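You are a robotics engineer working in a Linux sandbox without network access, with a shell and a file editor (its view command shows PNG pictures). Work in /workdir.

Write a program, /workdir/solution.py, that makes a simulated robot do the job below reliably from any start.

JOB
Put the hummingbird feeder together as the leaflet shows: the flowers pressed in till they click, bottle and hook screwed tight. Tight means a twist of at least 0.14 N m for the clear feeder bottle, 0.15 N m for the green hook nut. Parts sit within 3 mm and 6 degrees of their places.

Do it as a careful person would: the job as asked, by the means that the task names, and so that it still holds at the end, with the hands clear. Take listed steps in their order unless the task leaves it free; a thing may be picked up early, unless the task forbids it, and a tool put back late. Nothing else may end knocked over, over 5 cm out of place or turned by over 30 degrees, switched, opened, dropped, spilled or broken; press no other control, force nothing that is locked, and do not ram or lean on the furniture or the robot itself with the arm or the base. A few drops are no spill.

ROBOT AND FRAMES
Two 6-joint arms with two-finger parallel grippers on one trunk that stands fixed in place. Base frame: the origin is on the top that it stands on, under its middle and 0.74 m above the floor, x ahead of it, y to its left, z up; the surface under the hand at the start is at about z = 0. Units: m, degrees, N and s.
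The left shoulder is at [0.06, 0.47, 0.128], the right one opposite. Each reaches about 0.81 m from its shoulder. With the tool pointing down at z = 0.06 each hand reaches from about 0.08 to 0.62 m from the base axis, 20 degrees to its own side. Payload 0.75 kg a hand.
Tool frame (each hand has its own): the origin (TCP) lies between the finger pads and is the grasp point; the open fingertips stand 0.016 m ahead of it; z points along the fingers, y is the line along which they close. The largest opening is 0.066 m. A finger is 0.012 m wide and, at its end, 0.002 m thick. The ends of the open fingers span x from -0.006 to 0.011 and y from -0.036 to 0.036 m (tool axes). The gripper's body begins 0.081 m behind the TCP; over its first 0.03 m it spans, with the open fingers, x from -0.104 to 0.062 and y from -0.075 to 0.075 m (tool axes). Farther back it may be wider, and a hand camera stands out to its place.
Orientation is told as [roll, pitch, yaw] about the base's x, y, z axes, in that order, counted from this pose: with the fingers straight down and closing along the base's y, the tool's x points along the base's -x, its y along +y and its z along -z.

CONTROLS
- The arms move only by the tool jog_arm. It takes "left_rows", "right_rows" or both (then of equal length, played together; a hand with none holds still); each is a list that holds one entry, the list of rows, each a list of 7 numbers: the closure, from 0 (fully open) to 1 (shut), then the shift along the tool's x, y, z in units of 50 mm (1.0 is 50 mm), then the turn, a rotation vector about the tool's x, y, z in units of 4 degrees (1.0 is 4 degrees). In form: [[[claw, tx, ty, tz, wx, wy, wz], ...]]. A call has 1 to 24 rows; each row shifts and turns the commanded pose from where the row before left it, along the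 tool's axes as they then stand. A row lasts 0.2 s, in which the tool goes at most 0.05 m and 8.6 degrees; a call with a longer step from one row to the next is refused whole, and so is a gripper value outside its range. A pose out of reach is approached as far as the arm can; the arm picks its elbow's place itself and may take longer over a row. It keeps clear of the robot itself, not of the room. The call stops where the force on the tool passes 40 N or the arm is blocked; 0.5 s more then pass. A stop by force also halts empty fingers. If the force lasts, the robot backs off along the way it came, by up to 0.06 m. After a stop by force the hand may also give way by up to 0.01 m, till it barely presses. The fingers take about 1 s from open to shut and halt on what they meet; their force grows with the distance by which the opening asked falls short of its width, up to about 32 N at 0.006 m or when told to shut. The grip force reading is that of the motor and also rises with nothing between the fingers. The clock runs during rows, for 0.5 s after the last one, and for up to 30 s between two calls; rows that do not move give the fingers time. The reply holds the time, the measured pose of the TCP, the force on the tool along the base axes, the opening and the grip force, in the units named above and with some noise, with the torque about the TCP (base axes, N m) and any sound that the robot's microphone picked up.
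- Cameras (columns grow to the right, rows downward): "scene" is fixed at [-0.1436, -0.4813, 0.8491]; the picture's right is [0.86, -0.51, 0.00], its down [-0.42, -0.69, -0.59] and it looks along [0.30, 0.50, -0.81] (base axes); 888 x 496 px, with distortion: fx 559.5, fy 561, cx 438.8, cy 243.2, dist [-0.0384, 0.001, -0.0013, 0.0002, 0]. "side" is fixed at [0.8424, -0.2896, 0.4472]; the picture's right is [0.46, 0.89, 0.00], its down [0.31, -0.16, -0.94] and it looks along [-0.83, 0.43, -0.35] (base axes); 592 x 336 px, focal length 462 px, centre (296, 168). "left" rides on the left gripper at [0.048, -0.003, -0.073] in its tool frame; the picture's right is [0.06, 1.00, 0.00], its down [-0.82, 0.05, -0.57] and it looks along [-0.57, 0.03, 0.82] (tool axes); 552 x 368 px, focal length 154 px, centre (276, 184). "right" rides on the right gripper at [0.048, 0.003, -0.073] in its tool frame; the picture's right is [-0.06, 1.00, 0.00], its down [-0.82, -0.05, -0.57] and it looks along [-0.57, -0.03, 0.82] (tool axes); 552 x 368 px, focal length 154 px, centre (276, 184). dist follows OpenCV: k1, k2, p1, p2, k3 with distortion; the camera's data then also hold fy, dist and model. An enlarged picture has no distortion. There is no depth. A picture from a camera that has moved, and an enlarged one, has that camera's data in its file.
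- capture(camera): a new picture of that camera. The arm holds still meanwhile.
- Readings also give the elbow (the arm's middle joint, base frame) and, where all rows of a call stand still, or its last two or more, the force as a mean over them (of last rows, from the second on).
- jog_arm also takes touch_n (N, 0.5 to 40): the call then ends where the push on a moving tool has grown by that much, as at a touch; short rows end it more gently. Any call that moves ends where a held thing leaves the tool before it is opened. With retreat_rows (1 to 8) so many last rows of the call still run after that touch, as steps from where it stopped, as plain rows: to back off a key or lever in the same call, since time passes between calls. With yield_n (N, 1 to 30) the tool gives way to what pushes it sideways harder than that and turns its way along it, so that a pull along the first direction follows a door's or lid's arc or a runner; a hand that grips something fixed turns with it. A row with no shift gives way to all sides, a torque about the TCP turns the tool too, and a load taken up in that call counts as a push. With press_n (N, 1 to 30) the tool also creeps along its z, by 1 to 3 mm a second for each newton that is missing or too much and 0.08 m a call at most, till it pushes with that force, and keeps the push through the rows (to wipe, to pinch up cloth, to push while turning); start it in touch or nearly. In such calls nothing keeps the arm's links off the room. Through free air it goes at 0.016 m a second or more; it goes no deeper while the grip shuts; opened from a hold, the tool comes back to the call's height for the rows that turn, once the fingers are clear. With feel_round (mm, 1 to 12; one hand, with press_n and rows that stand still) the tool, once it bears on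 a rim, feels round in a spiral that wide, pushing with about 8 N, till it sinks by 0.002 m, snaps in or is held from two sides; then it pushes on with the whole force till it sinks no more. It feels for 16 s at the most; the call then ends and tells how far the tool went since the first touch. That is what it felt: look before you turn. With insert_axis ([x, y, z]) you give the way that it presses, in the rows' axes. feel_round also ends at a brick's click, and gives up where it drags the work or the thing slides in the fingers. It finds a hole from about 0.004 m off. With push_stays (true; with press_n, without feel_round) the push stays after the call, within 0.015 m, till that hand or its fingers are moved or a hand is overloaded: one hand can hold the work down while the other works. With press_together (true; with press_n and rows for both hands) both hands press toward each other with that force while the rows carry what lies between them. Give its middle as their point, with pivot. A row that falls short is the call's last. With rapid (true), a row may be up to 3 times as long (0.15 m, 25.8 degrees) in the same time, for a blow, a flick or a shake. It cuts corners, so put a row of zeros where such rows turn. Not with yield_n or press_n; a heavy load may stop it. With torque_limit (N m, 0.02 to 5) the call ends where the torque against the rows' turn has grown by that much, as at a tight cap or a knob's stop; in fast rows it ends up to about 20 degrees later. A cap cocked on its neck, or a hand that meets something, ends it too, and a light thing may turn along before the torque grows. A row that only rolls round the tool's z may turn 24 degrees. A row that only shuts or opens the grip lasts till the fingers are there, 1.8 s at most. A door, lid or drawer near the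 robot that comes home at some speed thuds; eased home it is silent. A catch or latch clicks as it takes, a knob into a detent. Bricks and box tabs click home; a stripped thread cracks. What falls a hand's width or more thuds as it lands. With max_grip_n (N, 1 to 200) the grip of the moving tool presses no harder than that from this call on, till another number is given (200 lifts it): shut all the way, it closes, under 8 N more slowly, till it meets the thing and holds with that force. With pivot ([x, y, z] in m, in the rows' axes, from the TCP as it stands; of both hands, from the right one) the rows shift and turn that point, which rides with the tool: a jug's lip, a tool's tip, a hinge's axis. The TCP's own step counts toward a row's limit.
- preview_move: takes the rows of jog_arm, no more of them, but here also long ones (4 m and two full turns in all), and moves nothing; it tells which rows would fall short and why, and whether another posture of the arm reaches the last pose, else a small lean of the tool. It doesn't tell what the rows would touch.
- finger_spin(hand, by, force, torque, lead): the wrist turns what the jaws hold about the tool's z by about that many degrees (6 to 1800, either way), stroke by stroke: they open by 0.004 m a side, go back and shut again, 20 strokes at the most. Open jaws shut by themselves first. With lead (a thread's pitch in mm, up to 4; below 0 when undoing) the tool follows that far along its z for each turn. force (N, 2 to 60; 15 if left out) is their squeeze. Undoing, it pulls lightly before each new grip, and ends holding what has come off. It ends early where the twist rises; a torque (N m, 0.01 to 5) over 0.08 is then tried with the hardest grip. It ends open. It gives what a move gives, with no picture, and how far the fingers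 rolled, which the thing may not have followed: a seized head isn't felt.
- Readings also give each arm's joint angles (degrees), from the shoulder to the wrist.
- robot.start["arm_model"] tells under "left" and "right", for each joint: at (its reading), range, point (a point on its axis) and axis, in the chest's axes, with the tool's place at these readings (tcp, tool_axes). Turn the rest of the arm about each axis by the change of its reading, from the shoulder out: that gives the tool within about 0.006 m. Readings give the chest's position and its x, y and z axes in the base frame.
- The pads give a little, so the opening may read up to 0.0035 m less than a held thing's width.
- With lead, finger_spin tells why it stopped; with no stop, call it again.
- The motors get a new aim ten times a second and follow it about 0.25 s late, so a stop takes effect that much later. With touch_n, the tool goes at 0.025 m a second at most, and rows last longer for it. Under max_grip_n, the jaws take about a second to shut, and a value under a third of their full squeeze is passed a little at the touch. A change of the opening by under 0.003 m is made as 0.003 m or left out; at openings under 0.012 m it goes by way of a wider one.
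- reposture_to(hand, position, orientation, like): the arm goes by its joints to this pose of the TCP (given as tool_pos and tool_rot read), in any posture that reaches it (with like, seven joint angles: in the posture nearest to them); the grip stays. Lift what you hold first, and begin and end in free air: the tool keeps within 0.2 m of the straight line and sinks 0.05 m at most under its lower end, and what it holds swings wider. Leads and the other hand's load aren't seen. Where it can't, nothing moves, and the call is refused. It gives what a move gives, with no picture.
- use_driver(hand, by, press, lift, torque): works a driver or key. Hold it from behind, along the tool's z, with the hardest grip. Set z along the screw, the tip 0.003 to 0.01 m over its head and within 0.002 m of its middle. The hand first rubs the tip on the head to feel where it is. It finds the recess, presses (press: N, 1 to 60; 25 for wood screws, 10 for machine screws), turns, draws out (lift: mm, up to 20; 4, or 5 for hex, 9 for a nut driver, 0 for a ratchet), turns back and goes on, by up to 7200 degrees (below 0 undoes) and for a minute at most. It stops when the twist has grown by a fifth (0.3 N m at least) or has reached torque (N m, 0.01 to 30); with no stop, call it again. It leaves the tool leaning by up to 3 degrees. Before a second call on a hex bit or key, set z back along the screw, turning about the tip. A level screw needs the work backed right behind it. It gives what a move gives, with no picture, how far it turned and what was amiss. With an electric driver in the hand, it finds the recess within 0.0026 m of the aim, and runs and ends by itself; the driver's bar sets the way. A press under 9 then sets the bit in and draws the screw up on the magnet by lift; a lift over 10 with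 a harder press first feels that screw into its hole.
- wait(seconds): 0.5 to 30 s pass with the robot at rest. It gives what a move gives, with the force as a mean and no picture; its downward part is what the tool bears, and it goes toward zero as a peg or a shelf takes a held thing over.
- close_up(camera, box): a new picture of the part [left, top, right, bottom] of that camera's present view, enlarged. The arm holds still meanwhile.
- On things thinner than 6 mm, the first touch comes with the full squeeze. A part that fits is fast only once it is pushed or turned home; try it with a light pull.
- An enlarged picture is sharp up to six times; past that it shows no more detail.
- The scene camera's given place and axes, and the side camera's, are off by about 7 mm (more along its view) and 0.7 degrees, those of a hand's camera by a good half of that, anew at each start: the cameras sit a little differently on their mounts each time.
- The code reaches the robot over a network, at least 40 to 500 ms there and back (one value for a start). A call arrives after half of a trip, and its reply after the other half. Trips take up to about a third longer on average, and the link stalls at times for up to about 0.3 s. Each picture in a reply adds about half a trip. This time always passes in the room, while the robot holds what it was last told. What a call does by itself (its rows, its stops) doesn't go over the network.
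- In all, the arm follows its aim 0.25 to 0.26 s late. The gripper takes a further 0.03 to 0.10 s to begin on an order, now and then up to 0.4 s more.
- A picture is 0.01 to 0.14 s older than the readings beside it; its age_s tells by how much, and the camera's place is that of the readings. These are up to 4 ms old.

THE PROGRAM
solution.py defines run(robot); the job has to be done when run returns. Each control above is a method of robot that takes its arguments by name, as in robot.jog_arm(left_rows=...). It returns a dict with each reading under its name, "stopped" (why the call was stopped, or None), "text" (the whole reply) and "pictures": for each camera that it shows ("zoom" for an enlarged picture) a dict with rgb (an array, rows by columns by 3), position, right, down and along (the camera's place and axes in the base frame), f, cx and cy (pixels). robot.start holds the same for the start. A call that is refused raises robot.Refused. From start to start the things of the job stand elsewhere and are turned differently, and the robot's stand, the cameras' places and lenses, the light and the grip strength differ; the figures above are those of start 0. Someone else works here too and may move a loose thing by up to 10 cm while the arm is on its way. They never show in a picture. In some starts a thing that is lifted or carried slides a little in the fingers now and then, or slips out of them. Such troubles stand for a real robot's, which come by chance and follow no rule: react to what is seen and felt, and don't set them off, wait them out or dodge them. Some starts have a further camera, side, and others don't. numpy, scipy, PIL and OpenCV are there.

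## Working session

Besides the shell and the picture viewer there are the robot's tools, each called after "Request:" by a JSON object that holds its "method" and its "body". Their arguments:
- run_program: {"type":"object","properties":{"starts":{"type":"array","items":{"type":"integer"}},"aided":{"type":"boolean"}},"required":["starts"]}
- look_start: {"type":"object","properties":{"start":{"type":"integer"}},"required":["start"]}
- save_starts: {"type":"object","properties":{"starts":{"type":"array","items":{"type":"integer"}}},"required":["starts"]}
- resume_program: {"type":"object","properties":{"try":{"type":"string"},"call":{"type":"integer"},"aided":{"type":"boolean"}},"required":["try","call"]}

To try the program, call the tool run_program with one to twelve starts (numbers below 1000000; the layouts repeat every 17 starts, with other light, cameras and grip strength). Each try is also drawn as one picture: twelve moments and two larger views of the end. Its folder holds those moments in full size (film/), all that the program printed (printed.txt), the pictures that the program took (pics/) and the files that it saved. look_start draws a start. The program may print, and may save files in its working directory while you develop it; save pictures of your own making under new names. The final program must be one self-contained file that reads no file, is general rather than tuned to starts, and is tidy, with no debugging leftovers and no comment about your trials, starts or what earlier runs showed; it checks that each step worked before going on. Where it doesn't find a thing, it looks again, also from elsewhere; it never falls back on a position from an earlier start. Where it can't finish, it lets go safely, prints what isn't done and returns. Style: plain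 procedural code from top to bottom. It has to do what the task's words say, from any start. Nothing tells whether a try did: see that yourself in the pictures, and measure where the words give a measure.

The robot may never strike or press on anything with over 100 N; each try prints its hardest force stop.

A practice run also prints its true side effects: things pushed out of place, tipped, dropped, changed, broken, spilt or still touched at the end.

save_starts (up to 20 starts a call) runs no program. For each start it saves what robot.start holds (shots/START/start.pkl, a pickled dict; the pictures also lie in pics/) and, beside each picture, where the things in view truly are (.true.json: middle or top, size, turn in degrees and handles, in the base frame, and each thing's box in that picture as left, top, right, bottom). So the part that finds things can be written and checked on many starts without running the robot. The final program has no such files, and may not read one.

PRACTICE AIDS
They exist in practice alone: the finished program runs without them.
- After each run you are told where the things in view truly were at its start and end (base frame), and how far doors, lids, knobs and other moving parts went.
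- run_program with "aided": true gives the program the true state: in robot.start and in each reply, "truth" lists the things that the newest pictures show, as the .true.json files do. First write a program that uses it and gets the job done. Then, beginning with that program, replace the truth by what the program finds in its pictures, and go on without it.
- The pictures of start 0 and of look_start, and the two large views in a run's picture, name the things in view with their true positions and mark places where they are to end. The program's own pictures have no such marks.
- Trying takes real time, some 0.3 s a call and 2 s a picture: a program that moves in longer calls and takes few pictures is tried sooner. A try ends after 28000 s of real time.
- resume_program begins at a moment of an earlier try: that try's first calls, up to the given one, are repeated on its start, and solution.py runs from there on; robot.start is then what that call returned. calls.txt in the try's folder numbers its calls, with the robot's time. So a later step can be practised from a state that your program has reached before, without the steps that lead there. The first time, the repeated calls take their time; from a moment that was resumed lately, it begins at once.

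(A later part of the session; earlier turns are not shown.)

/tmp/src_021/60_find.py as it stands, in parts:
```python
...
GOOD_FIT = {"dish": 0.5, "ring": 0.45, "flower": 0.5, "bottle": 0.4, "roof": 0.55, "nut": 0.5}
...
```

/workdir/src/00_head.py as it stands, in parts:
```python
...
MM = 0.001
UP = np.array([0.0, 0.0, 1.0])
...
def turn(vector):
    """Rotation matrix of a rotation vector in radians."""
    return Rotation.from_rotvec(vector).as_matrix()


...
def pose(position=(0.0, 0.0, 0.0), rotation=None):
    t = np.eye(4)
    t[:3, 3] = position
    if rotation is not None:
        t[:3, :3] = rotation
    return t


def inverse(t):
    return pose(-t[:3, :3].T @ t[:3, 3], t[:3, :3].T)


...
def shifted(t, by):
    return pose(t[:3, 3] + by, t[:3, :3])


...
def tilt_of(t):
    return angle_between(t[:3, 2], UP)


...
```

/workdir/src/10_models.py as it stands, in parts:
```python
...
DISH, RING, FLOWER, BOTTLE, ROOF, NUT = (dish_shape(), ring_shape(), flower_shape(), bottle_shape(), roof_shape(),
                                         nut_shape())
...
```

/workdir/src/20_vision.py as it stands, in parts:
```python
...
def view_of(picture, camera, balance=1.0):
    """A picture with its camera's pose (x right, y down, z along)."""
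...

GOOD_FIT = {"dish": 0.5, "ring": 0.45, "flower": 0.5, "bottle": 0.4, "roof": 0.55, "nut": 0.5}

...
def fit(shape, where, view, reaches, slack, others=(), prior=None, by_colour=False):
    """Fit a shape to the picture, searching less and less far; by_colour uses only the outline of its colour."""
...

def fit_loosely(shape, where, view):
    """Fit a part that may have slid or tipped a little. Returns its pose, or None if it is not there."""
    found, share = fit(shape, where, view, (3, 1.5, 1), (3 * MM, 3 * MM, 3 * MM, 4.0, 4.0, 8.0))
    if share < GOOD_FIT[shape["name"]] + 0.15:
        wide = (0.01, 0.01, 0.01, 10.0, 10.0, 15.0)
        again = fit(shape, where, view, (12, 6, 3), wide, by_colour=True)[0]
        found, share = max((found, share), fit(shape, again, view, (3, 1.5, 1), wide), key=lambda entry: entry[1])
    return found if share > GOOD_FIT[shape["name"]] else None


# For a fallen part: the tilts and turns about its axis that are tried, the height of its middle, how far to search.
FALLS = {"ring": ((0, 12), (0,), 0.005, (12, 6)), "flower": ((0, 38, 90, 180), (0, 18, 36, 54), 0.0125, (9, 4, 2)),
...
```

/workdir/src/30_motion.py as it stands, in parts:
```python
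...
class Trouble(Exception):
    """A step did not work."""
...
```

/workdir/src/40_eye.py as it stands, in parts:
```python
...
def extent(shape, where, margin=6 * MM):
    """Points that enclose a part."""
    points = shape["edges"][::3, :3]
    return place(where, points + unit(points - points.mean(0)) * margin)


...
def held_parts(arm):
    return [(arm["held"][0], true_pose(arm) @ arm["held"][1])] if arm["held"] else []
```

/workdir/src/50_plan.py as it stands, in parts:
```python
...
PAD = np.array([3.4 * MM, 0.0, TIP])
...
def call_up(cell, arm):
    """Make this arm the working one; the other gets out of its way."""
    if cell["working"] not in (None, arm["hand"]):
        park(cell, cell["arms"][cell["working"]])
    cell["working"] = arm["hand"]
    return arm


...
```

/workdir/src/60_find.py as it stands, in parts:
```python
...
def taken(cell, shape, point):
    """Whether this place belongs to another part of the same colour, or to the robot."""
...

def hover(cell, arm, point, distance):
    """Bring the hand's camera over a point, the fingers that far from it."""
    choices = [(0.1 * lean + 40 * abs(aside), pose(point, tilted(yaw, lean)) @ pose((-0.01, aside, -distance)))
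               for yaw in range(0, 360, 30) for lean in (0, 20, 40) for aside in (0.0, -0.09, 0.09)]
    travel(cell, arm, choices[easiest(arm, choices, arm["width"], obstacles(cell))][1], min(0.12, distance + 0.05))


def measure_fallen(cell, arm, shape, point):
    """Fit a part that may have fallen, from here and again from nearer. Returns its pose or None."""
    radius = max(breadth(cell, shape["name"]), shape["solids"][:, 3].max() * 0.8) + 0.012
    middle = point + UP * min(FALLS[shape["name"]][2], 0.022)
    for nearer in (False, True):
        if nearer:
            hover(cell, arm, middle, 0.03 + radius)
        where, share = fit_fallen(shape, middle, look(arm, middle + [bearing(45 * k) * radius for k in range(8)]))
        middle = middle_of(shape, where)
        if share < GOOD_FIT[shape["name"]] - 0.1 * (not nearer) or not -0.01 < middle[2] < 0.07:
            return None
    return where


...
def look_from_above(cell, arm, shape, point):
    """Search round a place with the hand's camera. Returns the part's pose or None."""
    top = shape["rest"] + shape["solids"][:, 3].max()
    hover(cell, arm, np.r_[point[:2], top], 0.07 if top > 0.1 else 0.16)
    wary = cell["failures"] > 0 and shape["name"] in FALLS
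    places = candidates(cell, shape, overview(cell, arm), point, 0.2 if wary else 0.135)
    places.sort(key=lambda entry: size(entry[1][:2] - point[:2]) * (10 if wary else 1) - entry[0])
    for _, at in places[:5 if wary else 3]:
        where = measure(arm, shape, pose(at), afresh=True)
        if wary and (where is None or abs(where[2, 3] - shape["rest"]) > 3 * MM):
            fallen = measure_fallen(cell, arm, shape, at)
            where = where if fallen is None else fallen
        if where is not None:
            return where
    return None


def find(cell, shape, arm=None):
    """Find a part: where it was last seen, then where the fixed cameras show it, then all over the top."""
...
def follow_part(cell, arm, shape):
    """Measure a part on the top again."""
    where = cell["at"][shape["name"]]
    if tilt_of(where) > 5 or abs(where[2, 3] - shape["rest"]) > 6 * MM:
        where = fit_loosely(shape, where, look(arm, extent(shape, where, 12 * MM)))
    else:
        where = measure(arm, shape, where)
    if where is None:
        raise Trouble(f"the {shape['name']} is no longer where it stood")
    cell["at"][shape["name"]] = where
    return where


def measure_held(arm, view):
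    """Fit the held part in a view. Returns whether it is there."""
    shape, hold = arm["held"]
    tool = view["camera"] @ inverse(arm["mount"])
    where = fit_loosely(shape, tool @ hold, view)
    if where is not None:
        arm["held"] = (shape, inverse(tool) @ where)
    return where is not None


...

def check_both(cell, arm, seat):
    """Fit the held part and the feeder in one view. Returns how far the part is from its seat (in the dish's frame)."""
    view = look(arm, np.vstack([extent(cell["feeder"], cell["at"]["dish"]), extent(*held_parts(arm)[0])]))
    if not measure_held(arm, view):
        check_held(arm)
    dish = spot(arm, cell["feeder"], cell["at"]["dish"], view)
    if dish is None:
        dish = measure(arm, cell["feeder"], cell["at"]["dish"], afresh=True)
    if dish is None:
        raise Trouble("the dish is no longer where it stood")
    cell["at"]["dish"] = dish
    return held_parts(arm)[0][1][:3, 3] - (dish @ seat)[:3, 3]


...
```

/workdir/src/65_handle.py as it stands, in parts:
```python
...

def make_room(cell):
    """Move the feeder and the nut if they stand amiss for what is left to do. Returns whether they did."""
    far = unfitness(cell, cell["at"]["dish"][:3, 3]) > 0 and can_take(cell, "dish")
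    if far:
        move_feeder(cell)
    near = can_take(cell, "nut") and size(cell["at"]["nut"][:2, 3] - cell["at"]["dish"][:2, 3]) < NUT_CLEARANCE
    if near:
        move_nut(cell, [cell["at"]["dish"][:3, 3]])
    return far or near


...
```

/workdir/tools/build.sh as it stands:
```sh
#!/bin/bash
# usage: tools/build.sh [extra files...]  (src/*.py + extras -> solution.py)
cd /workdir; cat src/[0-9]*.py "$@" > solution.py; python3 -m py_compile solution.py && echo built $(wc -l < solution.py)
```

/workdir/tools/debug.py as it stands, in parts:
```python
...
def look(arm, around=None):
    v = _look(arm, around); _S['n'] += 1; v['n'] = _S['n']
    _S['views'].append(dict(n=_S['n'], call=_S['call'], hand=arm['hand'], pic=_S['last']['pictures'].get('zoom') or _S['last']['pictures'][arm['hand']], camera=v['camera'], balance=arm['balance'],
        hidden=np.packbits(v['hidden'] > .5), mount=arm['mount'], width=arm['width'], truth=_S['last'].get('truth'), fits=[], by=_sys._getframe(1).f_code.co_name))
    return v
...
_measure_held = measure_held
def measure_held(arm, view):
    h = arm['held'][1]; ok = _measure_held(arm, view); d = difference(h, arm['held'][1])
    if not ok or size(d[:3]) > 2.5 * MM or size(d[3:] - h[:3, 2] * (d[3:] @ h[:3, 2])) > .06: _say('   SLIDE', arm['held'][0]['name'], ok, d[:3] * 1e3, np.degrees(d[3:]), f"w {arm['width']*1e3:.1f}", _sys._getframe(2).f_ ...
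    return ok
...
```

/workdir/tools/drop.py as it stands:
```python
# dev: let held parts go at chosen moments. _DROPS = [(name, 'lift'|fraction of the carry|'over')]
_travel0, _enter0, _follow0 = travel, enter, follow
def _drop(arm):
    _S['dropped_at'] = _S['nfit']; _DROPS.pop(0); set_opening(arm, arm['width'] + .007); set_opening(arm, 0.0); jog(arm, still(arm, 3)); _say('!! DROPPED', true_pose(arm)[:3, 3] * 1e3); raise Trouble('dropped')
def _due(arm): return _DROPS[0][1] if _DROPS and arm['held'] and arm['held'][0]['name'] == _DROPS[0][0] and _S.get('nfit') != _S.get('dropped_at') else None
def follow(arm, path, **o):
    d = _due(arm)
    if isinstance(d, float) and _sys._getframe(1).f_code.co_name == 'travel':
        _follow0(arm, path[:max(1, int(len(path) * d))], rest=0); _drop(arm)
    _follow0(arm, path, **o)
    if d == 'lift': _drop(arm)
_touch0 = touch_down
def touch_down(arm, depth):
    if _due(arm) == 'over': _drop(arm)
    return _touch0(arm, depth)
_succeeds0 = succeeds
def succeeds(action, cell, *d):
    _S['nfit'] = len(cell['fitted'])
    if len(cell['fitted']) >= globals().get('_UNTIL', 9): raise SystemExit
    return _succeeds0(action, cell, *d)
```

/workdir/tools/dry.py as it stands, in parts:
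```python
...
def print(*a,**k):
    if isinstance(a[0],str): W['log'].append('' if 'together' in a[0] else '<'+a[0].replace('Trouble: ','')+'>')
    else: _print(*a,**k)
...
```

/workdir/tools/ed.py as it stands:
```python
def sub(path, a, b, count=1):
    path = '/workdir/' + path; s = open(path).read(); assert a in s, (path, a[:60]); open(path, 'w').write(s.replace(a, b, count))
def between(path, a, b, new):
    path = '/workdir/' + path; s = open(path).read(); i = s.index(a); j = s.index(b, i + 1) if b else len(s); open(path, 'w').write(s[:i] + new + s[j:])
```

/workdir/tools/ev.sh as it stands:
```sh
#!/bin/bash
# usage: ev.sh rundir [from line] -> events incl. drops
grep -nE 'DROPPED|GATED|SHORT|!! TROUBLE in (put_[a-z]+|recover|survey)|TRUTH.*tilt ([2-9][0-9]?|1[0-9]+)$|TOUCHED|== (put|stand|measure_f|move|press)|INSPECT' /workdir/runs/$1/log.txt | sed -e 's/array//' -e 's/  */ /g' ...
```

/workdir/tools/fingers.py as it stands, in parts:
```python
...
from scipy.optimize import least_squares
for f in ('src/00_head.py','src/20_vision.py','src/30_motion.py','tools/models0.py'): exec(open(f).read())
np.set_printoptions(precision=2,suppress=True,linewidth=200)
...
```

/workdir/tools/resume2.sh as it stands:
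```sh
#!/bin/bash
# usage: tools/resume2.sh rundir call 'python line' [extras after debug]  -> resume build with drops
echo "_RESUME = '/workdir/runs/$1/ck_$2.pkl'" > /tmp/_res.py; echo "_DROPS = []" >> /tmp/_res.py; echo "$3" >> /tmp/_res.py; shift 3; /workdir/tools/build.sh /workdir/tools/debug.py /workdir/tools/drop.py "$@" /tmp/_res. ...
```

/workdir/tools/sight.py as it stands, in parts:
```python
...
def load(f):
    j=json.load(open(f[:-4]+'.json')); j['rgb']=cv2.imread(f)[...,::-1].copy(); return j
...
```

Request:
{"method": "resume_program", "body": {"try": "021_start17", "call": 102, "aided": true}}

```text
start 17: the program ran to its end; ended at 761 s after 417 calls; force stops 1, the hardest at 44 N; side effects: feeder base is still touched; feeder flower is still touched; picture: runs/026_start17/film.png
truly, at the start (base frame, m): red feeder dish middle [0.17, 0.014, 0.02], turned -99.0 degrees; green perch ring middle [0.043, 0.22, 0.006], turned -77.0 degrees; red feeder roof middle [0.229, 0.209, 0.017], turned -92.0 degrees; yellow feeder flower middle [0.016, -0.122, 0.019], turned -85.0 degrees; yellow feeder flower middle [0.021, -0.182, 0.019], turned -85.0 degrees; yellow feeder flower middle [0.075, -0.117, 0.019], turned -85.0 degrees; yellow feeder flower middle [0.08, -0.177, 0.019], turned -85.0 degrees; clear feeder bottle middle [0.057, -0.248, 0.086], turned -85.0 degrees; green hook nut middle [0.15, -0.093, 0.026], turned -113.0 degrees; leaflet middle [0.449, 0.256, 0.133], turned -80.0 degrees; drying board middle [0.051, -0.183, 0.009], turned -85.0 degrees
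truly, at the end (base frame, m): red feeder dish middle [0.11, 0.094, 0.02], turned -133.0 degrees; green perch ring middle [0.11, 0.094, 0.013], turned -132.0 degrees; red feeder roof middle [0.229, 0.209, 0.017], turned -92.0 degrees; yellow feeder flower middle [0.096, 0.068, 0.041], turned 139.0 degrees; yellow feeder flower middle [0.071, 0.092, 0.036], turned -130.0 degrees; yellow feeder flower middle [0.148, 0.096, 0.036], turned 173.0 degrees; yellow feeder flower middle [0.108, 0.133, 0.036], turned 171.0 degrees; clear feeder bottle middle [0.055, -0.248, 0.086], turned -86.0 degrees; green hook nut middle [0.155, -0.162, 0.026], turned -150.0 degrees; drying board middle [0.05, -0.183, 0.009], turned -86.0 degrees; leaflet middle [0.449, 0.256, 0.133], turned -80.0 degrees
Trouble: dropped.
Trouble: the flower is no longer where it stood.
Trouble: dropped.
Trouble: dropped.
Trouble: dropped.
Trouble: the flower is not on the feeder.
Trouble: the dish is no longer where it stood.
Trouble: the dish was not found.
Trouble: the dish was not found.
Looking for the dish: the right arm fell short of its goal.
Trouble: the dish was not found.
Trouble: the flower did not get down to the top.
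Trouble: the flower did not get down to the top.
Trouble: the left arm was stopped on its way.
Not fitted: flower, bottle, roof, nut.
calls 519 views 131 clock 760.7
```

```bash
cd /workdir && W=120 tools/ev.sh 026_start17
```

```text
1:[102] put_flower ;24:[117] TOUCHED follow trim [-0.6 -0.6 6.6];31:[124] TRUTH flower [ 160. -112. 9.] yaw -158.0 tilt 180;32:[126] !! DROPPED [113.4 -62.1 71.5];34:[126]  put_flower dropped;42:[132] put_flower ;48:[135] measure_fallen right flower;81:[138] stand_up right flower;88:[146] TOUCHED follow take [0.4 0.1 7.1];91:[150] TRUTH flower [ 160. -111. 27.] yaw -158.0 tilt 180;93:[151] put_aside right;94:[151] put_down right;95:[152] TRUTH flower [ 223. -106. 24.] yaw -116.0 tilt 105;97:[154] TRUTH flower [ 222. -108. 18.] yaw -115.0 tilt 106;102:[157] TRUTH flower [ 216. -105. 12.] yaw -62.0 tilt 90;108:[161] measure_fallen right flower;141:[164] stand_up right flower;148:[167]  put_flower the flower is no longer where it stood;155:[173] put_flower ;161:[176] measure_fallen right flower;194:[179] stand_up right flower;203:[193] TRUTH flower [ 215. -107. 33.] yaw -62.0 tilt 90;205:[194] put_aside right;206:[194] put_down right;207:[195] TRUTH flower [ 211. -156. 35.] yaw -149.0 tilt 13;208:[196] TRUTH flower [ 210. -156. 16.] yaw -149.0 tilt 13;210:[198] TRUTH flower [ 209. -158. 10.] yaw -149.0 tilt 12;229:[220] TRUTH flower [201. 32. 48.] yaw -153.0 tilt 2;283:[266] INSPECT flower (([ 0.2, -0. , 0.2]), 0.5);286:[267] INSPECT flower (([-0. , -0. , 0.1]), 0.4);287:[267] put_flower ;302:[285] !! DROPPED [ 67.9 -164. 59.4];304:[285]  put_flower dropped;312:[291] put_flower ;352:[322] INSPECT flower (([-0.3, -0.1, 0.6]), 0.4);355:[323] INSPECT flower (([-0., -0., 0.]), 0.3);356:[323] put_flower ;383:[350] !! DROPPED [127.5 0.7 63.2];384:[350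]  put_flower dropped;388:[353] put_flower ;389:[353] press_flower right;392:[355] INSPECT flower (([-0.1, -0.1, 1.4]), 0.7);401:[364] INSPECT flower (([ 0.2, -0.1, -1.2]), 0.7);402:[364] put_flower ;416:[382] TOUCHED follow trim [ 0.3 -0.6 5. ];422:[388] TRUTH flower [169. -17. 41.] yaw 171.0 tilt 138;423:[390] !! DROPPED [176.2 -12.2 95.7];425:[390]  put_flower dropped;429:[393] put_flower ;430:[393] press_flower right;437:[399] INSPECT flower None;439:[399]  put_flower the flower is not on the feeder;446:[405] put_flower ;452:[410] measure_fallen left flower;495:[428] TRUTH flower [169. -15. 58.] yaw 172.0 tilt 137;502:[430] TRUTH flower [241. -18. 70.] yaw -123.0 tilt 137;514:[432]  put_flower the dish is no longer where it stood;519:[434] TRUTH flower [243. -19. 109.] yaw -123.0 tilt 137;524:[435] TRUTH red feeder dish [313. 409. 240.] yaw -54.0 tilt 3;525:[435] TRUTH green perch ring [313. 408. 233.] yaw -53.0 tilt 3;526:[435] TRUTH flower [335. 389. 261.] yaw -142.0 tilt 138;527:[435] TRUTH flower [308. 370. 257.] yaw -51.0 tilt 3;528:[435] TRUTH flower [319. 447. 254.] yaw -108.0 tilt 3;529:[435] TRUTH flower [275. 415. 257.] yaw -110.0 tilt 3;539:[456]  recover the dish was not found;552:[478]  recover the dish was not found;560:[492] SHORT right : row 24 (row 24: the arm would meet the robot's body; short by 0.015 m and 2.0 degrees);561:[493] SHORT right : row 1 (row 1: the arm would meet the robot's body; short by 0.015 m and 2.0 degrees);568:[502]  recover the dish was not found;570:[507] put_aside left;571:[507] put_down left;572:[508] TRUTH red feeder dish [185. 157. 78.] yaw -176.0 tilt 3;573:[508] TRUTH green perch ring [185. 158. 70.] yaw -175.0 tilt 3;574:[508] TRUTH flower [157. 147. 97.] yaw 97.0 tilt 134;575:[508] TRUTH flower [154. 182. 94.] yaw -173.0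 tilt 3;576:[508] TRUTH flower [214. 132. 93.] yaw 130.0 tilt 3;577:[508] TRUTH flower [210. 187. 96.] yaw 128.0 tilt 3;580:[509] TRUTH flower [ 53. 146. 41.] yaw 51.0 tilt 137;584:[509] TOUCHED follow put_down [ 1.2 7.9 31.4];589:[511]  put_down the flower did not get down to the top;590:[511]  put_aside the flower did not get down to the top;592:[513] TRUTH red feeder dish [ 73. 141. 43.] yaw 138.0 tilt 2;593:[513] TRUTH green perch ring [ 73. 142. 36.] yaw 139.0 tilt 2;594:[513] TRUTH flower [ 47. 154. 65.] yaw 49.0 tilt 139;595:[513] TRUTH flower [ 70. 180. 60.] yaw 141.0 tilt 2;596:[513] TRUTH flower [ 75. 102. 58.] yaw 84.0 tilt 2;597:[513] TRUTH flower [112. 143. 59.] yaw 81.0 tilt 2;598:[513] put_aside left;599:[513] put_down left;602:[514] TRUTH flower [55. 95. 41.] yaw 94.0 tilt 138;606:[514] TOUCHED follow put_down [-0.9 6.4 30.1];610:[516]  put_down the flower did not get down to the top;611:[516]  put_aside the flower did not get down to the top;613:[518] TRUTH red feeder dish [ 82. 113. 42.] yaw -177.0 tilt 2;614:[518] TRUTH green perch ring [ 81. 114. 34.] yaw -177.0 tilt 2;615:[518] TRUTH flower [ 54. 104. 63.] yaw 94.0 tilt 138;616:[518] TRUTH flower [ 52. 139. 59.] yaw -174.0 tilt 2;617:[518] TRUTH flower [110. 87. 56.] yaw 128.0 tilt 2;618:[518] put_aside left;619:[518] put_down left;622:[519] TRUTH flower [96. 68. 41.] yaw 139.0 tilt 138;626:[519]  put_down the left arm was stopped on its way;627:[519]  put_aside the left arm was stopped on its way;
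```

```bash
cd /workdir && sed -n '446,514p' runs/026_start17/log.txt | grep -vE 'fit flower 0.[0-5]' | cut -c1-150 | head -40; sed -n '141,148p' runs/026_start17/log.txt | cut -c1-150
```

```text
[405 535s] == put_flower 
[405 535s] == find_to_take  flower
[405 535s] == find  flower
[407 544s] == look_from_above  left flower
[410 548s] == measure_fallen  left flower
[411 548s] v98 fit flower 0.90 moved [-0.2  0.1  4.2] [ 0.5 -0.3 -0.5] at [146.   42.1  52.1] tilt 178.4
[411 548s] v98 fit flower 0.99 moved [-0.   0.   4.3] [-0.8 -0.5 -0.5] at [146.   42.6  27.1] tilt 0.6
[411 548s] v98 fit flower 0.90 moved [-0.2  0.1  4.3] [ 0.7 -0.3  0.1] at [146.   42.1  52. ] tilt 178.4
[411 548s] v98 fit flower 0.90 moved [-0.2  0.   4.3] [ 1.1 -0.5  0.3] at [146.1  42.2  52. ] tilt 178.7
[411 548s] v98 fit flower 0.98 moved [0.  0.1 4.3] [-0.3 -0.7 -0.1] at [146.   42.5  27.1] tilt 0.4
[411 548s] v98 fit flower 0.90 moved [-0.2  0.2  4.3] [ 0.2 -0.2 -0.9] at [146.   42.1  52.1] tilt 178.2
[411 548s] v98 fit flower 0.99 moved [-0.1 -0.1  4.2] [-1.1 -0.2 -0.9] at [146.   42.6  27.1] tilt 0.5
[411 548s] v98 fit flower 0.99 moved [0.1 0.1 4.2] [-0.3 -0.8  0.4] at [145.9  42.4  27. ] tilt 0.3
[411 548s] v98 fit flower 0.98 moved [-0.  -4.6  5.6] [-24.6  -1.6  -0.5] at [146.2  43.   26.8] tilt 2.1
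[411 548s] v98 fit flower 0.98 moved [1.4 4.6 6.1] [21.3 -8.8  1.7] at [146.2  40.8  26.8] tilt 5.6
[411 548s] v98 fit flower 0.97 moved [-2.5 -3.6  5.6] [-20.5  10.7  -0.9] at [146.7  43.   26.8] tilt 3.5
[411 548s] v98 fit flower 0.96 moved [0.6 4.5 5.7] [21.5 -4.6  0.2] at [146.3  40.7  26.9] tilt 6.0
[411 548s] v98 fit flower 0.96 moved [-0.3  4.5  5.8] [21.7 -0.1  0.8] at [146.6  40.6  27. ] tilt 6.5
[411 548s] v98 fit flower 0.98 moved [ 0.8 -4.6  5.6] [-24.7  -5.9   0.5] at [146.1  42.9  26.8] tilt 1.9
[411 548s] v98 fit flower 0.97 moved [2.2 4.1 6.1] [ 19.  -12.5   1.2] at [146.1  40.9  26.8] tilt 5.4
[411 548s] v98 fit flower 0.98 moved [-3.8 -2.4  6.1] [-14.1  17.6  -1.2] at [147.3  42.9  26.8] tilt 5.0
[413 553s] v99 fit flower 0.95 moved [-0.7  0.4  0.5] [ 1.3  2.5 -1.1] at [145.7  42.1  26.6] tilt 0.3
[413 553s] v99 fit flower 0.95 moved [-0.6  0.6  0.4] [ 1.9  2.2 -0.5] at [145.7  42.1  26.6] tilt 0.3
[413 553s] v99 fit flower 0.95 moved [-0.5  0.6  0.4] [ 2.1  2.  -0. ] at [145.7  42.1  26.6] tilt 0.3
[413 553s] v99 fit flower 0.88 moved [ 0.4 -0.3  0.5] [ 1.9  2.5 -1. ] at [145.7  41.9  51.6] tilt 179.4
[413 553s] v99 fit flower 0.87 moved [ 0.4 -0.6  0.3] [3.1 2.2 0.2] at [145.7  42.   51.6] tilt 179.7
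[413 553s] v99 fit flower 0.87 moved [ 0.4 -0.4  0.4] [ 2.2  2.1 -0.3] at [145.7  42.   51.6] tilt 179.7
[413 553s] v99 fit flower 0.88 moved [ 0.3 -0.6  0.3] [3.  1.4 0.8] at [145.7  42.1  51.7] tilt 179.7
[413 553s] v99 fit flower 0.94 moved [-0.4  0.8  0.1] [3.3 1.8 0.6] at [145.7  42.1  26.6] tilt 0.3
[413 553s] v99 fit flower 0.60 moved [-0.5  2.3  0.8] [10.4  0.6  0.3] at [147.7  37.6  29.3] tilt 22.9
[413 553s] v99 fit flower 0.61 moved [-2.2  1.1  0.8] [ 3.7 10.  -1.6] at [149.4  38.9  29.4] tilt 23.3
[413 553s] v99 fit flower 0.95 moved [ 4.3 -2.  -3.3] [ -9.4 -21.6   2.1] at [145.5  42.2  26.7] tilt 1.1
[413 553s] == take  left flower
[416 559s] v100 fit flower 0.97 moved [-0.1  0.  -0.1] [-0.2 -0.5 -0. ] at [145.4  42.3  26.6] tilt 0.6
[417 560s]    trim True 0 [ 0.2 -1.3 -0. ] -> [ 0.2 -1.3 -0. ]
[418 560s] v101 fit flower 0.97 moved [-0.2 -0.1  0.3] [-0.2 -0.1  0. ] at [145.1  42.2  26.9] tilt 0.4
[419 562s]    trim True 0 [ 1.  -0.6  2.1] -> [ 1.  -0.6  2.1]
[420 562s] v102 fit flower 0.97 moved [0.1 0.1 0. ] [-0.2 -0.2  0.1] at [145.3  42.3  26.9] tilt 0.1
[424 568s]    trim True 4 [ 0.8 -0.1 -1.9] -> [ 0.3  0.3 -1.2]
[425 568s] v103 fit flower 0.97 moved [ 0.  -0.4  0.2] [-0.1  0.2 -0.3] at [145.3  41.9  27.1] tilt 0.2
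[164 227s] == stand_up  right flower
[164 227s] == take  right flower
[167 236s] v22 fit flower 0.16 moved [-1.   1.3 -0.1] [-0.1  0.5  4. ] at [ 195.9 -103.9   23.4] tilt 91.3
[167 236s] v22 fit flower 0.36 moved [-0.6  0.4  1.5] [-2.7  3.4 -3.3] at [ 196.  -102.1   20.2] tilt 95.1
[167 236s] !! TROUBLE in take the flower is no longer where it stood
[167 236s] !! TROUBLE in stand_up the flower is no longer where it stood
[167 236s] !! TROUBLE in find_to_take the flower is no longer where it stood
[167 236s] !! TROUBLE in put_flower the flower is no longer where it stood
```

```bash
cd /workdir && python3 - <<'E'
import sys; sys.path.insert(0,'tools')
from ed import *
sub('src/60_find.py','''def hover(cell, arm, point, distance):
    """Bring the hand's camera over a point, the fingers that far from it."""
    choices = [(0.1 * lean + 40''','''def hover(cell, arm, point, distance, best_lean=0):
    """Bring the hand's camera over a point, the fingers that far from it."""
    choices = [(0.1 * abs(lean - best_lean) + 40''')
sub('src/60_find.py','''hover(cell, arm, middle, 0.03 + radius)''','''hover(cell, arm, middle, 0.03 + radius, 20)''')
sub('src/60_find.py','''        if share < GOOD_FIT[shape["name"]] - 0.1 * (not nearer) or not -0.01 < middle[2] < 0.07:
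''','''        if share < GOOD_FIT[shape["name"]] - 0.1 * (not nearer) or not -0.01 < middle[2] < 0.07 or taken(cell, shape, middle):
''')
sub('src/60_find.py','''        if where is not None:
            return where
    return None


def find(''','''        if where is not None and not taken(cell, shape, where[:3, 3]):
            return where
    return None


def find(''')
E
tools/resume2.sh 021_start17 267 "_DROPS=[('flower',0.97),('bottle','lift'),('roof',0.5),('nut',0.5)]"
```

```text
built 2087
```

Request:
{"method": "resume_program", "body": {"try": "021_start17", "call": 267, "aided": true}}

```text
start 17: the program ran to its end; ended at 875 s after 333 calls; force stops 0; side effects: none; picture: runs/027_start17/film.png
truly, at the start (base frame, m): red feeder dish middle [0.17, 0.014, 0.02], turned -99.0 degrees; green perch ring middle [0.043, 0.22, 0.006], turned -77.0 degrees; red feeder roof middle [0.229, 0.209, 0.017], turned -92.0 degrees; yellow feeder flower middle [0.016, -0.122, 0.019], turned -85.0 degrees; yellow feeder flower middle [0.021, -0.182, 0.019], turned -85.0 degrees; yellow feeder flower middle [0.075, -0.117, 0.019], turned -85.0 degrees; yellow feeder flower middle [0.08, -0.177, 0.019], turned -85.0 degrees; clear feeder bottle middle [0.057, -0.248, 0.086], turned -85.0 degrees; green hook nut middle [0.15, -0.093, 0.026], turned -113.0 degrees; leaflet middle [0.449, 0.256, 0.133], turned -80.0 degrees; drying board middle [0.051, -0.183, 0.009], turned -85.0 degrees
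truly, at the end (base frame, m): red feeder dish middle [0.144, 0.031, 0.02], turned -15.0 degrees; green perch ring middle [0.143, 0.03, 0.012], turned -14.0 degrees; red feeder roof middle [0.229, 0.209, 0.017], turned -92.0 degrees; yellow feeder flower middle [0.177, 0.05, 0.036], turned -125.0 degrees; yellow feeder flower middle [0.164, -0.003, 0.036], turned -14.0 degrees; yellow feeder flower middle [0.125, 0.064, 0.036], turned -14.0 degrees; yellow feeder flower middle [0.11, 0.01, 0.036], turned -87.0 degrees; clear feeder bottle middle [0.153, -0.189, 0.026], turned -157.0 degrees; green hook nut middle [0.175, -0.136, 0.026], turned 165.0 degrees; leaflet middle [0.449, 0.256, 0.133], turned -80.0 degrees; drying board middle [0.048, -0.183, 0.009], turned -85.0 degrees
Trouble: dropped.
Trouble: the flower is not on the feeder.
Trouble: dropped.
Trouble: the bottle is not in the hand as it was gripped.
Trouble: the bottle is not in the hand as it was gripped.
Trouble: the bottle is not in the hand as it was gripped.
Trouble: the bottle is not in the hand as it was gripped.
Trouble: the bottle is not in the hand as it was gripped.
Trouble: the bottle did not get down to the top.
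Not fitted: bottle, roof, nut.
calls 600 views 106 clock 874.5
```

```bash
cd /workdir && W=110 tools/ev.sh 027_start17 | cut -c1-3500; grep -nE 'SLIDE|== take' runs/027_start17/log.txt | cut -c1-140
```

```text
1:[267] put_flower ;30:[285] TRUTH flower [206. 0. 40.] yaw -134.0 tilt 89;31:[287] !! DROPPED [186.9 -14.2 94.6];33:[287]  put_flower dropped;37:[290] put_flower ;38:[290] press_flower right;45:[296] INSPECT flower None;47:[296]  put_flower the flower is not on the feeder;54:[302] put_flower ;60:[306] measure_fallen left flower;79:[308] measure_fallen left flower;117:[317] measure_fallen right flower;150:[320] stand_up right flower;157:[329] TOUCHED follow take [0.8 3.8 8.5];160:[333] TRUTH flower [205. 0. 55.] yaw 36.0 tilt 90;162:[334] put_aside right;163:[334] put_down right;164:[335] TRUTH flower [269. -62. 66.] yaw 90.0 tilt 19;165:[336] TRUTH flower [274. -66. 22.] yaw 98.0 tilt 15;167:[338] TRUTH flower [274. -67. 15.] yaw 98.0 tilt 14;170:[340] TRUTH flower [273. -69. 9.] yaw 98.0 tilt 13;174:[342] TRUTH flower [272. -76. 9.] yaw 96.0 tilt 39;179:[346] measure_fallen right flower;220:[361] TRUTH flower [273. -76. 32.] yaw 96.0 tilt 38;279:[411] INSPECT flower (([0.1, 0.1, 0.1]), 0.1);282:[412] INSPECT flower (([ 0., -0., 0.]), 0.1);283:[412] put_bottle ;300:[432] !! DROPPED [ 44.4 -244.5 145.7];302:[432]  put_bottle dropped;307:[435] TRUTH clear feeder bottle [ 192. -301. 213.] yaw -173.0 tilt 13;308:[436] TRUTH clear feeder bottle [ 273. -423. 218.] yaw 87.0 tilt 16;312:[439] put_bottle ;320:[441] TRUTH clear feeder bottle [187. 6. 113.] yaw 134.0 tilt 4;331:[444]  put_bottle the bottle is not in the hand as it was gripped;334:[446] TRUTH clear feeder bottle [187. 8. 151.] yaw 134.0 tilt 4;336:[447] TRUTH clear feeder bottle [ 274. -427. 222.] yaw 88.0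 tilt 17;340:[450] put_bottle ;341:[450] move_feeder ;362:[473] put_down left;386:[483] TRUTH clear feeder bottle [169. 17. 112.] yaw 67.0 tilt 3;397:[486]  put_bottle the bottle is not in the hand as it was gripped;400:[488] TRUTH clear feeder bottle [168. 16. 149.] yaw 67.0 tilt 3;402:[489] TRUTH clear feeder bottle [ 301. -384. 238.] yaw 86.0 tilt 18;403:[490] TRUTH clear feeder bottle [ 271. -426. 218.] yaw 88.0 tilt 18;407:[493] put_bottle ;408:[493] move_feeder ;430:[519] put_down left;448:[529] TRUTH clear feeder bottle [157. 6. 114.] yaw 173.0 tilt 10;459:[532]  put_bottle the bottle is not in the hand as it was gripped;462:[534] TRUTH clear feeder bottle [159. 6. 150.] yaw 173.0 tilt 11;464:[535] TRUTH clear feeder bottle [ 269. -427. 218.] yaw 90.0 tilt 24;468:[538] put_bottle ;470:[540] TRUTH clear feeder bottle [180. -41. 126.] yaw -116.0 tilt 12;476:[541] TRUTH clear feeder bottle [164. 16. 114.] yaw -96.0 tilt 10;487:[544]  put_bottle the bottle is not in the hand as it was gripped;490:[546] TRUTH clear feeder bottle [164. 16. 154.] yaw -96.0 tilt 10;492:[547] TRUTH clear feeder bottle [ 254. -386. 216.] yaw 111.0 tilt 27;493:[548] TRUTH clear feeder bottle [ 265. -428. 221.] yaw 90.0 tilt 26;497:[551] put_bottle ;498:[551] move_feeder ;520:[573] put_down left;546:[583] TRUTH clear feeder bottle [151. 9. 114.] yaw 85.0 tilt 15;557:[586]  put_bottle the bottle is not in the hand as it was gripped;559:[588] TRUTH clear feeder bottle [150. 10. 152.] yaw 85.0 tilt 15;560:[588] put_aside right;561:[588] put_down right;562:[589] TRUTH clear feeder bottle [ 166. -230. 80.] yaw -154.0 tilt 19;563:[589] TOUCHED follow put_down [-4.2 0.8 21. ];568:[591]  put_down the bottle did not get down to the top;569:[591]  put_aside the bottle did not get down to the top;571:[593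] TRUTH clear feeder bottle [ 170. -240. 111.] yaw -153.0 tilt 19;572:[593] put_aside right;573:[593] put_dow
18:[270 337s] == take  right flower
151:[320 421s] == take  right flower
212:[349 474s] == take  right flower
289:[415 552s] == take  right bottle
323:[442 600s]    SLIDE bottle False [0. 0. 0.] [0. 0. 0.] w 49.9 check_both
326:[443 600s]    SLIDE bottle False [0. 0. 0.] [0. 0. 0.] w 49.9 check_held
329:[444 600s]    SLIDE bottle False [0. 0. 0.] [0. 0. 0.] w 49.9 check_held
347:[453 616s] == take  left dish
389:[484 666s]    SLIDE bottle False [0. 0. 0.] [0. 0. 0.] w 49.9 check_both
392:[485 666s]    SLIDE bottle False [0. 0. 0.] [0. 0. 0.] w 49.9 check_held
395:[486 666s]    SLIDE bottle False [0. 0. 0.] [0. 0. 0.] w 49.9 check_held
414:[496 686s] == take  left dish
451:[530 740s]    SLIDE bottle False [0. 0. 0.] [0. 0. 0.] w 49.9 check_both
454:[531 740s]    SLIDE bottle False [0. 0. 0.] [0. 0. 0.] w 49.9 check_held
457:[532 740s]    SLIDE bottle False [0. 0. 0.] [0. 0. 0.] w 49.9 check_held
479:[542 769s]    SLIDE bottle False [0. 0. 0.] [0. 0. 0.] w 49.9 check_both
482:[543 769s]    SLIDE bottle False [0. 0. 0.] [0. 0. 0.] w 49.9 check_held
485:[544 769s]    SLIDE bottle False [0. 0. 0.] [0. 0. 0.] w 49.9 check_held
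504:[555 795s] == take  left dish
549:[584 847s]    SLIDE bottle False [0. 0. 0.] [0. 0. 0.] w 49.5 check_both
552:[585 847s]    SLIDE bottle False [0. 0. 0.] [0. 0. 0.] w 49.5 check_held
555:[586 847s]    SLIDE bottle False [0. 0. 0.] [0. 0. 0.] w 49.5 check_held
566:[590 857s]    SLIDE bottle False [0. 0. 0.] [0. 0. 0.] w 49.5 g
578:[595 864s]    SLIDE bottle False [0. 0. 0.] [0. 0. 0.] w 49.1 g
```

```bash
cd /workdir && sed -n '289,300p;319,329p' runs/027_start17/log.txt | cut -c1-140
```

```text
[415 552s] == take  right bottle
[418 555s] v52 fit bottle 0.82 moved [ 0.4 -0.9 -0.5] [-0.1  0.1  0. ] at [  42.2 -244.6    5.9] tilt 0.1
[420 558s]    trim True 1 [ 0.2 -0.4  3.6] -> [-0.9  0.1 -2.1]
[421 558s] v53 fit bottle 0.84 moved [ 0.2  0.2 -0. ] [ 0.  -0.   0.4] at [  42.4 -244.2    6. ] tilt 0.1
[422 561s]    trim True 0 [-0.2  0.6  0.6] -> [-0.2  0.6  0.6]
[423 561s] v54 fit bottle 0.85 moved [1.1 0.1 0. ] [ 0.   0.  -0.4] at [  43.5 -244.     6. ] tilt 0.1
[424 562s]    trim True 1 [ 0.9 -0.1 -3.3] -> [ 0.1 -0.4  0.1]
[425 562s] v55 fit bottle 0.84 moved [-0.2  0.1 -0. ] [0.  0.  0.1] at [  43.3 -243.9    6. ] tilt 0.0
[426 564s]    trim True 1 [ 0.2 -1.3  0.3] -> [-0.5  0.1  0.9]
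[429 569s]    TRUTH clear feeder bottle [  54. -249.  108.] yaw -85.0 tilt 0
[430 570s]    TRUTH clear feeder bottle [  55. -249.   86.] yaw -83.0 tilt 0
[432 573s] !! DROPPED [  44.4 -244.5  145.7]
[441 600s]    TRUTH yellow feeder flower [136.  79.  36.] yaw -160.0 tilt 0
[441 600s]    TRUTH clear feeder bottle [187.   6. 113.] yaw 134.0 tilt 4
[442 600s] v58 fit bottle 0.36 moved [-1.2 -2.2 -2.4] [-4.1  1.5 -0.2] at [171.7   9.2  51.8] tilt 5.7
[442 600s] v58 fit bottle 0.30 moved [-2.  -0.6  0.3] [ 0.5 -0.   0.2] at [172.6  11.2  51.6] tilt 2.1
[442 600s]    SLIDE bottle False [0. 0. 0.] [0. 0. 0.] w 49.9 check_both
[443 600s] v59 fit bottle 0.29 moved [-0.4 -0.4 -2. ] [-2.2  0.4 -0. ] at [172.7  11.2  52.2] tilt 3.6
[443 600s] v59 fit bottle 0.32 moved [-2.   0.3  0.5] [ 0.9 -0.   0.3] at [172.6  12.6  51.9] tilt 2.5
[443 600s]    SLIDE bottle False [0. 0. 0.] [0. 0. 0.] w 49.9 check_held
[444 600s] v60 fit bottle 0.27 moved [-0.6 -0.3 -1.9] [-2.1  0.8 -0.1] at [172.4  11.3  52.3] tilt 3.5
[444 600s] v60 fit bottle 0.29 moved [-2.2  0.9  1.3] [ 2.   0.1 -0.3] at [172.3  13.1  52.6] tilt 3.2
[444 600s]    SLIDE bottle False [0. 0. 0.] [0. 0. 0.] w 49.9 check_held
```

```bash
cd /workdir && python3 - <<'E'
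import sys; sys.path.insert(0,'tools')
from ed import *
between('src/20_vision.py','def fit_loosely','# For a fallen part','''def fit_loosely(shape, starts, view):
    """Fit a part that may have slid or tipped a little from one of these poses. Returns its pose or None."""
    found, share = fit(shape, starts[0], view, (3, 1.5, 1), (3 * MM, 3 * MM, 3 * MM, 4.0, 4.0, 8.0))
    wide = (0.01, 0.01, 0.01, 10.0, 10.0, 15.0)
    for where in starts:
        if share < GOOD_FIT[shape["name"]] + 0.15 + 0.15 * (len(starts) > 1):
            again = fit(shape, where, view, (12, 6, 3), wide, by_colour=shape is not BOTTLE)[0]
            found, share = max((found, share), fit(shape, again, view, (3, 1.5, 1), wide), key=lambda entry: entry[1])
    return found if share > GOOD_FIT[shape["name"]] else None


''')
sub('src/60_find.py','fit_loosely(shape, where, look(','fit_loosely(shape, [where], look(')
between('src/60_find.py','def measure_held','def check_both','''def measure_held(arm, view, slides=(0.0,), swivels=(0.0,)):
    """Fit the held part in a view; it may have slid down and swivelled between the fingers. Returns whether it is there."""
    shape, hold = arm["held"]
    tool = view["camera"] @ inverse(arm["mount"])
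    where = fit_loosely(shape, [shifted(tool @ pose(PAD, turn([0, swivel, 0])) @ pose(-PAD) @ hold, -UP * slide)
                                for slide in slides for swivel in swivels], view)
    if where is not None:
        arm["held"] = (shape, inverse(tool) @ where)
    return where is not None


def check_held(arm):
    if measure_held(arm, look(arm, extent(*held_parts(arm)[0]))):
        return
    if not measure_held(arm, look(arm, extent(*held_parts(arm)[0], 0.02)), (0.0, 0.01, 0.02, 0.03), (0.0, -0.25, 0.25)):
        raise Trouble(f"the {arm['held'][0]['name']} is not in the hand as it was gripped")


''')
sub('tools/debug.py','def measure_held(arm, view):','def measure_held(arm, view, *a):')
sub('tools/debug.py','_measure_held(arm, view);','_measure_held(arm, view, *a);')
E
cat > /tmp/t2.py <<'E'
exec(open('/workdir/tools/dev.py').read())
import time
V=pickle.load(open('/workdir/runs/027_start17/views.pkl','rb'))
def vw(n):
    e=V[n-1]; v=view_of(e['pic'],e['camera'],e['balance']); v['hidden']=np.unpackbits(e['hidden']).reshape(v['hidden'].shape).astype(np.float32); return v
for e in V:
    F=[f for f in e['fits'] if f[0]=='bottle']
    if F and max(f[3] for f in F)<.4 and e['by']=='check_held':
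        v=vw(e['n']); tool=e['camera']@inverse(e['mount']); hold=inverse(tool)@F[0][1]
        arm={'held':(BOTTLE,hold),'mount':e['mount']}; t=time.time()
        ok=measure_held(arm,v,(0,.01,.02,.03),(0,-.25,.25)); w=tool@arm['held'][1]
        T=[t for t in e['truth'] or [] if 'bottle' in t['name']]
        print(e['n'],ok,(w[:3,3]*1e3).round(),round(tilt_of(w)),round(fit(BOTTLE,w,v,(1,),(1e-3,)*3+(1,1,1))[1],2),T and (T[0]['centre'],T[0]['tilt']))
E
python3 /tmp/t2.py
```

```text
(no output)
```

```bash
cd /workdir && sed -i "s/ and e\['by'\]=='check_held'//" /tmp/t2.py && python3 /tmp/t2.py
```

```text
58 True [182.  33.  45.] 17 0.53 ([0.187, 0.006, 0.113], 4)
59 True [170.   7.  33.] 4 0.79 ([0.187, 0.006, 0.113], 4)
60 True [170.   7.  33.] 4 0.79 ([0.187, 0.006, 0.113], 4)
71 True [150.  20.  31.] 3 0.79 ([0.169, 0.017, 0.112], 3)
72 True [150.  20.  31.] 3 0.86 ([0.169, 0.017, 0.112], 3)
73 True [150.  20.  31.] 3 0.85 ([0.169, 0.017, 0.112], 3)
84 True [146.  -2.  35.] 10 0.77 ([0.157, 0.006, 0.114], 10)
85 True [146.  -2.  35.] 10 0.79 ([0.157, 0.006, 0.114], 11)
86 True [146.  -2.  35.] 10 0.77 ([0.157, 0.006, 0.114], 11)
89 True [162.  25.  35.] 10 0.81 ([0.164, 0.016, 0.114], 10)
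90 True [162.  25.  34.] 10 0.79 ([0.164, 0.016, 0.114], 10)
91 True [161.  26.  34.] 10 0.78 ([0.164, 0.016, 0.114], 10)
102 True [118.   4.  35.] 15 0.82 ([0.151, 0.009, 0.114], 15)
103 True [118.   4.  35.] 15 0.8 ([0.151, 0.009, 0.114], 15)
104 True [118.   4.  35.] 15 0.77 ([0.151, 0.009, 0.114], 15)
105 True [ 173. -239.   10.] 16 0.45 ([0.166, -0.23, 0.08], 19)
106 False [ 146. -212.   15.] 2 0.08 ([0.165, -0.237, 0.078], 24)
```

```bash
cd /workdir && cat > /tmp/t3.py <<'E'
import pickle,glob,numpy as np,collections
S=collections.defaultdict(list)
for r in glob.glob('/workdir/runs/02[01]_*'):
    for e in pickle.load(open(r+'/views.pkl','rb')):
        F=[f for f in e['fits'] if abs(f[5][0]-.003)<1e-6 and f[5][3]==4.0]
        if F: S[F[0][0]].append(max(f[3] for f in e['fits'] if f[0]==F[0][0] and f[5][3] in (4.0,10.0)))
for k,v in S.items(): print(k,len(v),np.percentile(v,[0,1,5,20,50]).round(2))
E
python3 /tmp/t3.py
```

```text
nut 189 [0.79 0.81 0.83 0.86 0.9 ]
dish 18 [0.86 0.86 0.86 0.88 0.9 ]
ring 123 [0.42 0.44 0.5  0.71 0.83]
flower 355 [0.76 0.8  0.83 0.88 0.93]
bottle 164 [0.57 0.58 0.61 0.69 0.74]
roof 34 [0.84 0.85 0.87 0.89 0.91]
```

```bash
cd /workdir && cat > /tmp/t3.py <<'E'
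import pickle,glob,numpy as np,collections
S=collections.defaultdict(list)
for r in glob.glob('/workdir/runs/02[01]_*'):
    for e in pickle.load(open(r+'/views.pkl','rb')):
        for n in {f[0] for f in e['fits']}:
            F=[f for f in e['fits'] if f[0]==n and f[5][3] not in (4.0,10.0)]
            if F: S[n,e['by']].append(max(f[3] for f in F))
for k,v in sorted(S.items()): print(k,len(v),np.sort(v)[:6].round(2),np.percentile(v,[10,50]).round(2))
E
python3 /tmp/t3.py
```

```text
('bottle', 'inspect') 16 [0.69 0.7  0.7  0.7  0.71 0.71] [0.7  0.73]
('bottle', 'measure') 100 [0.03 0.1  0.11 0.56 0.68 0.69] [0.74 0.82]
('bottle', 'stud_tip') 50 [0.65 0.7  0.72 0.73 0.73 0.74] [0.74 0.8 ]
('dish', 'check_both') 687 [0.19 0.19 0.22 0.22 0.24 0.24] [0.81 0.91]
('dish', 'inspect') 176 [0.78 0.79 0.79 0.79 0.8  0.8 ] [0.85 0.91]
('dish', 'measure') 125 [0.08 0.17 0.19 0.2  0.2  0.24] [0.74 0.86]
('flower', 'inspect') 128 [0.82 0.85 0.86 0.86 0.87 0.88] [0.9  0.94]
('flower', 'measure') 325 [0.88 0.89 0.89 0.91 0.91 0.92] [0.94 0.97]
('nut', 'inspect') 15 [0.82 0.82 0.82 0.82 0.83 0.84] [0.82 0.85]
('nut', 'measure') 187 [0.23 0.23 0.26 0.28 0.29 0.29] [0.41 0.86]
('ring', 'inspect') 17 [0.76 0.76 0.78 0.8  0.82 0.82] [0.77 0.88]
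('ring', 'measure') 94 [0.25 0.61 0.61 0.62 0.63 0.64] [0.66 0.85]
('roof', 'measure') 83 [0.04 0.86 0.86 0.86 0.86 0.86] [0.88 0.92]
```

```bash
cd /workdir && python3 - <<'E'
import sys; sys.path.insert(0,'tools')
from ed import *
sub('src/20_vision.py','"bottle": 0.4,','"bottle": 0.48,')
sub('src/65_handle.py','''    if arm:
        make_room(cell)
        return call_up(cell, arm)
''','''    if arm:
        make_room(cell)
        check_held(arm)
        return call_up(cell, arm)
''')
E
tools/resume2.sh 021_start17 299 "_DROPS=[('bottle','lift'),('roof',0.5),('nut',0.5)]"
```

```text
built 2092
```

Request:
{"method": "resume_program", "body": {"try": "021_start17", "call": 299, "aided": true}}

```text
start 17: the program ran to its end; ended at 1007 s after 382 calls; force stops 0; side effects: none; picture: runs/028_start17/film.png
truly, at the start (base frame, m): red feeder dish middle [0.17, 0.014, 0.02], turned -99.0 degrees; green perch ring middle [0.043, 0.22, 0.006], turned -77.0 degrees; red feeder roof middle [0.229, 0.209, 0.017], turned -92.0 degrees; yellow feeder flower middle [0.016, -0.122, 0.019], turned -85.0 degrees; yellow feeder flower middle [0.021, -0.182, 0.019], turned -85.0 degrees; yellow feeder flower middle [0.075, -0.117, 0.019], turned -85.0 degrees; yellow feeder flower middle [0.08, -0.177, 0.019], turned -85.0 degrees; clear feeder bottle middle [0.057, -0.248, 0.086], turned -85.0 degrees; green hook nut middle [0.15, -0.093, 0.026], turned -113.0 degrees; leaflet middle [0.449, 0.256, 0.133], turned -80.0 degrees; drying board middle [0.051, -0.183, 0.009], turned -85.0 degrees
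truly, at the end (base frame, m): red feeder dish middle [0.166, 0.013, 0.02], turned -103.0 degrees; green perch ring middle [0.165, 0.013, 0.012], turned -102.0 degrees; red feeder roof middle [0.166, 0.014, 0.159], turned -125.0 degrees; yellow feeder flower middle [0.186, -0.02, 0.036], turned -129.0 degrees; yellow feeder flower middle [0.133, -0.008, 0.036], turned -101.0 degrees; yellow feeder flower middle [0.198, 0.033, 0.036], turned -101.0 degrees; yellow feeder flower middle [0.144, 0.046, 0.036], turned -175.0 degrees; clear feeder bottle middle [0.166, 0.013, 0.108], turned -54.0 degrees; green hook nut middle [0.166, 0.013, 0.202], turned 47.0 degrees; leaflet middle [0.449, 0.256, 0.133], turned -80.0 degrees; drying board middle [0.058, -0.179, 0.009], turned -82.0 degrees
Trouble: dropped.
Trouble: dropped.
Trouble: dropped.
The feeder is put together.
calls 681 views 100 clock 1006.9
```

```bash
cd /workdir && W=100 tools/ev.sh 028_start17 | cut -c1-2500; cp -r src /tmp/src_028
```

```text
1:[299] put_bottle ;27:[317] TRUTH clear feeder bottle [ 51. -249. 87.] yaw -82.0 tilt 2;28:[318] TRUTH clear feeder bottle [ 65. -248. 87.] yaw -86.0 tilt 4;31:[319] !! DROPPED [ 41.6 -243.3 154.9];33:[319]  put_bottle dropped;41:[325] put_bottle ;138:[405] INSPECT bottle (([ 0.2, 0. , -0.1]), 0.1);139:[405] put_roof ;161:[436] TRUTH red feeder roof [268. 97. 23.] yaw -85.0 tilt 6;163:[438] !! DROPPED [267.7 92.8 159.4];164:[438]  put_roof dropped;172:[444] put_roof ;188:[460] GATED roof [264.9 100.2 1.8] tilt 5.5;196:[476] TRUTH red feeder roof [266. 101. 43.] yaw -86.0 tilt 6;207:[488] TRUTH red feeder roof [167. 15. 178.] yaw -118.0 tilt 2;209:[489] TRUTH red feeder roof [168. 15. 167.] yaw -118.0 tilt 2;210:[490] TRUTH red feeder roof [167. 15. 160.] yaw -118.0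 tilt 2;217:[496] put_nut ;235:[515] TRUTH green hook nut [ 47. -168. 46.] yaw -138.0 tilt 42;237:[516] TRUTH green hook nut [ 44. -191. 30.] yaw 170.0 tilt 92;238:[517] !! DROPPED [157.5 -90. 219. ];240:[517]  put_nut dropped;248:[523] put_nut ;254:[526] measure_fallen right nut;290:[531] measure_fallen right nut;326:[536] measure_fallen right nut;362:[540] measure_fallen right nut;382:[549] measure_fallen right nut;415:[552] stand_up right nut;425:[573] TRUTH green hook nut [ 41. -188. 54.] yaw 164.0 tilt 89;429:[574] put_aside right;430:[574] put_down right;431:[575] TRUTH green hook nut [ 141. -132. 29.] yaw 106.0 tilt 13;560:[678] INSPECT nut (([-0.1, 0. , 0.5]), 0.3);
```

```bash
cd /workdir && tools/build.sh tools/debug.py
```

```text
built 2069
```

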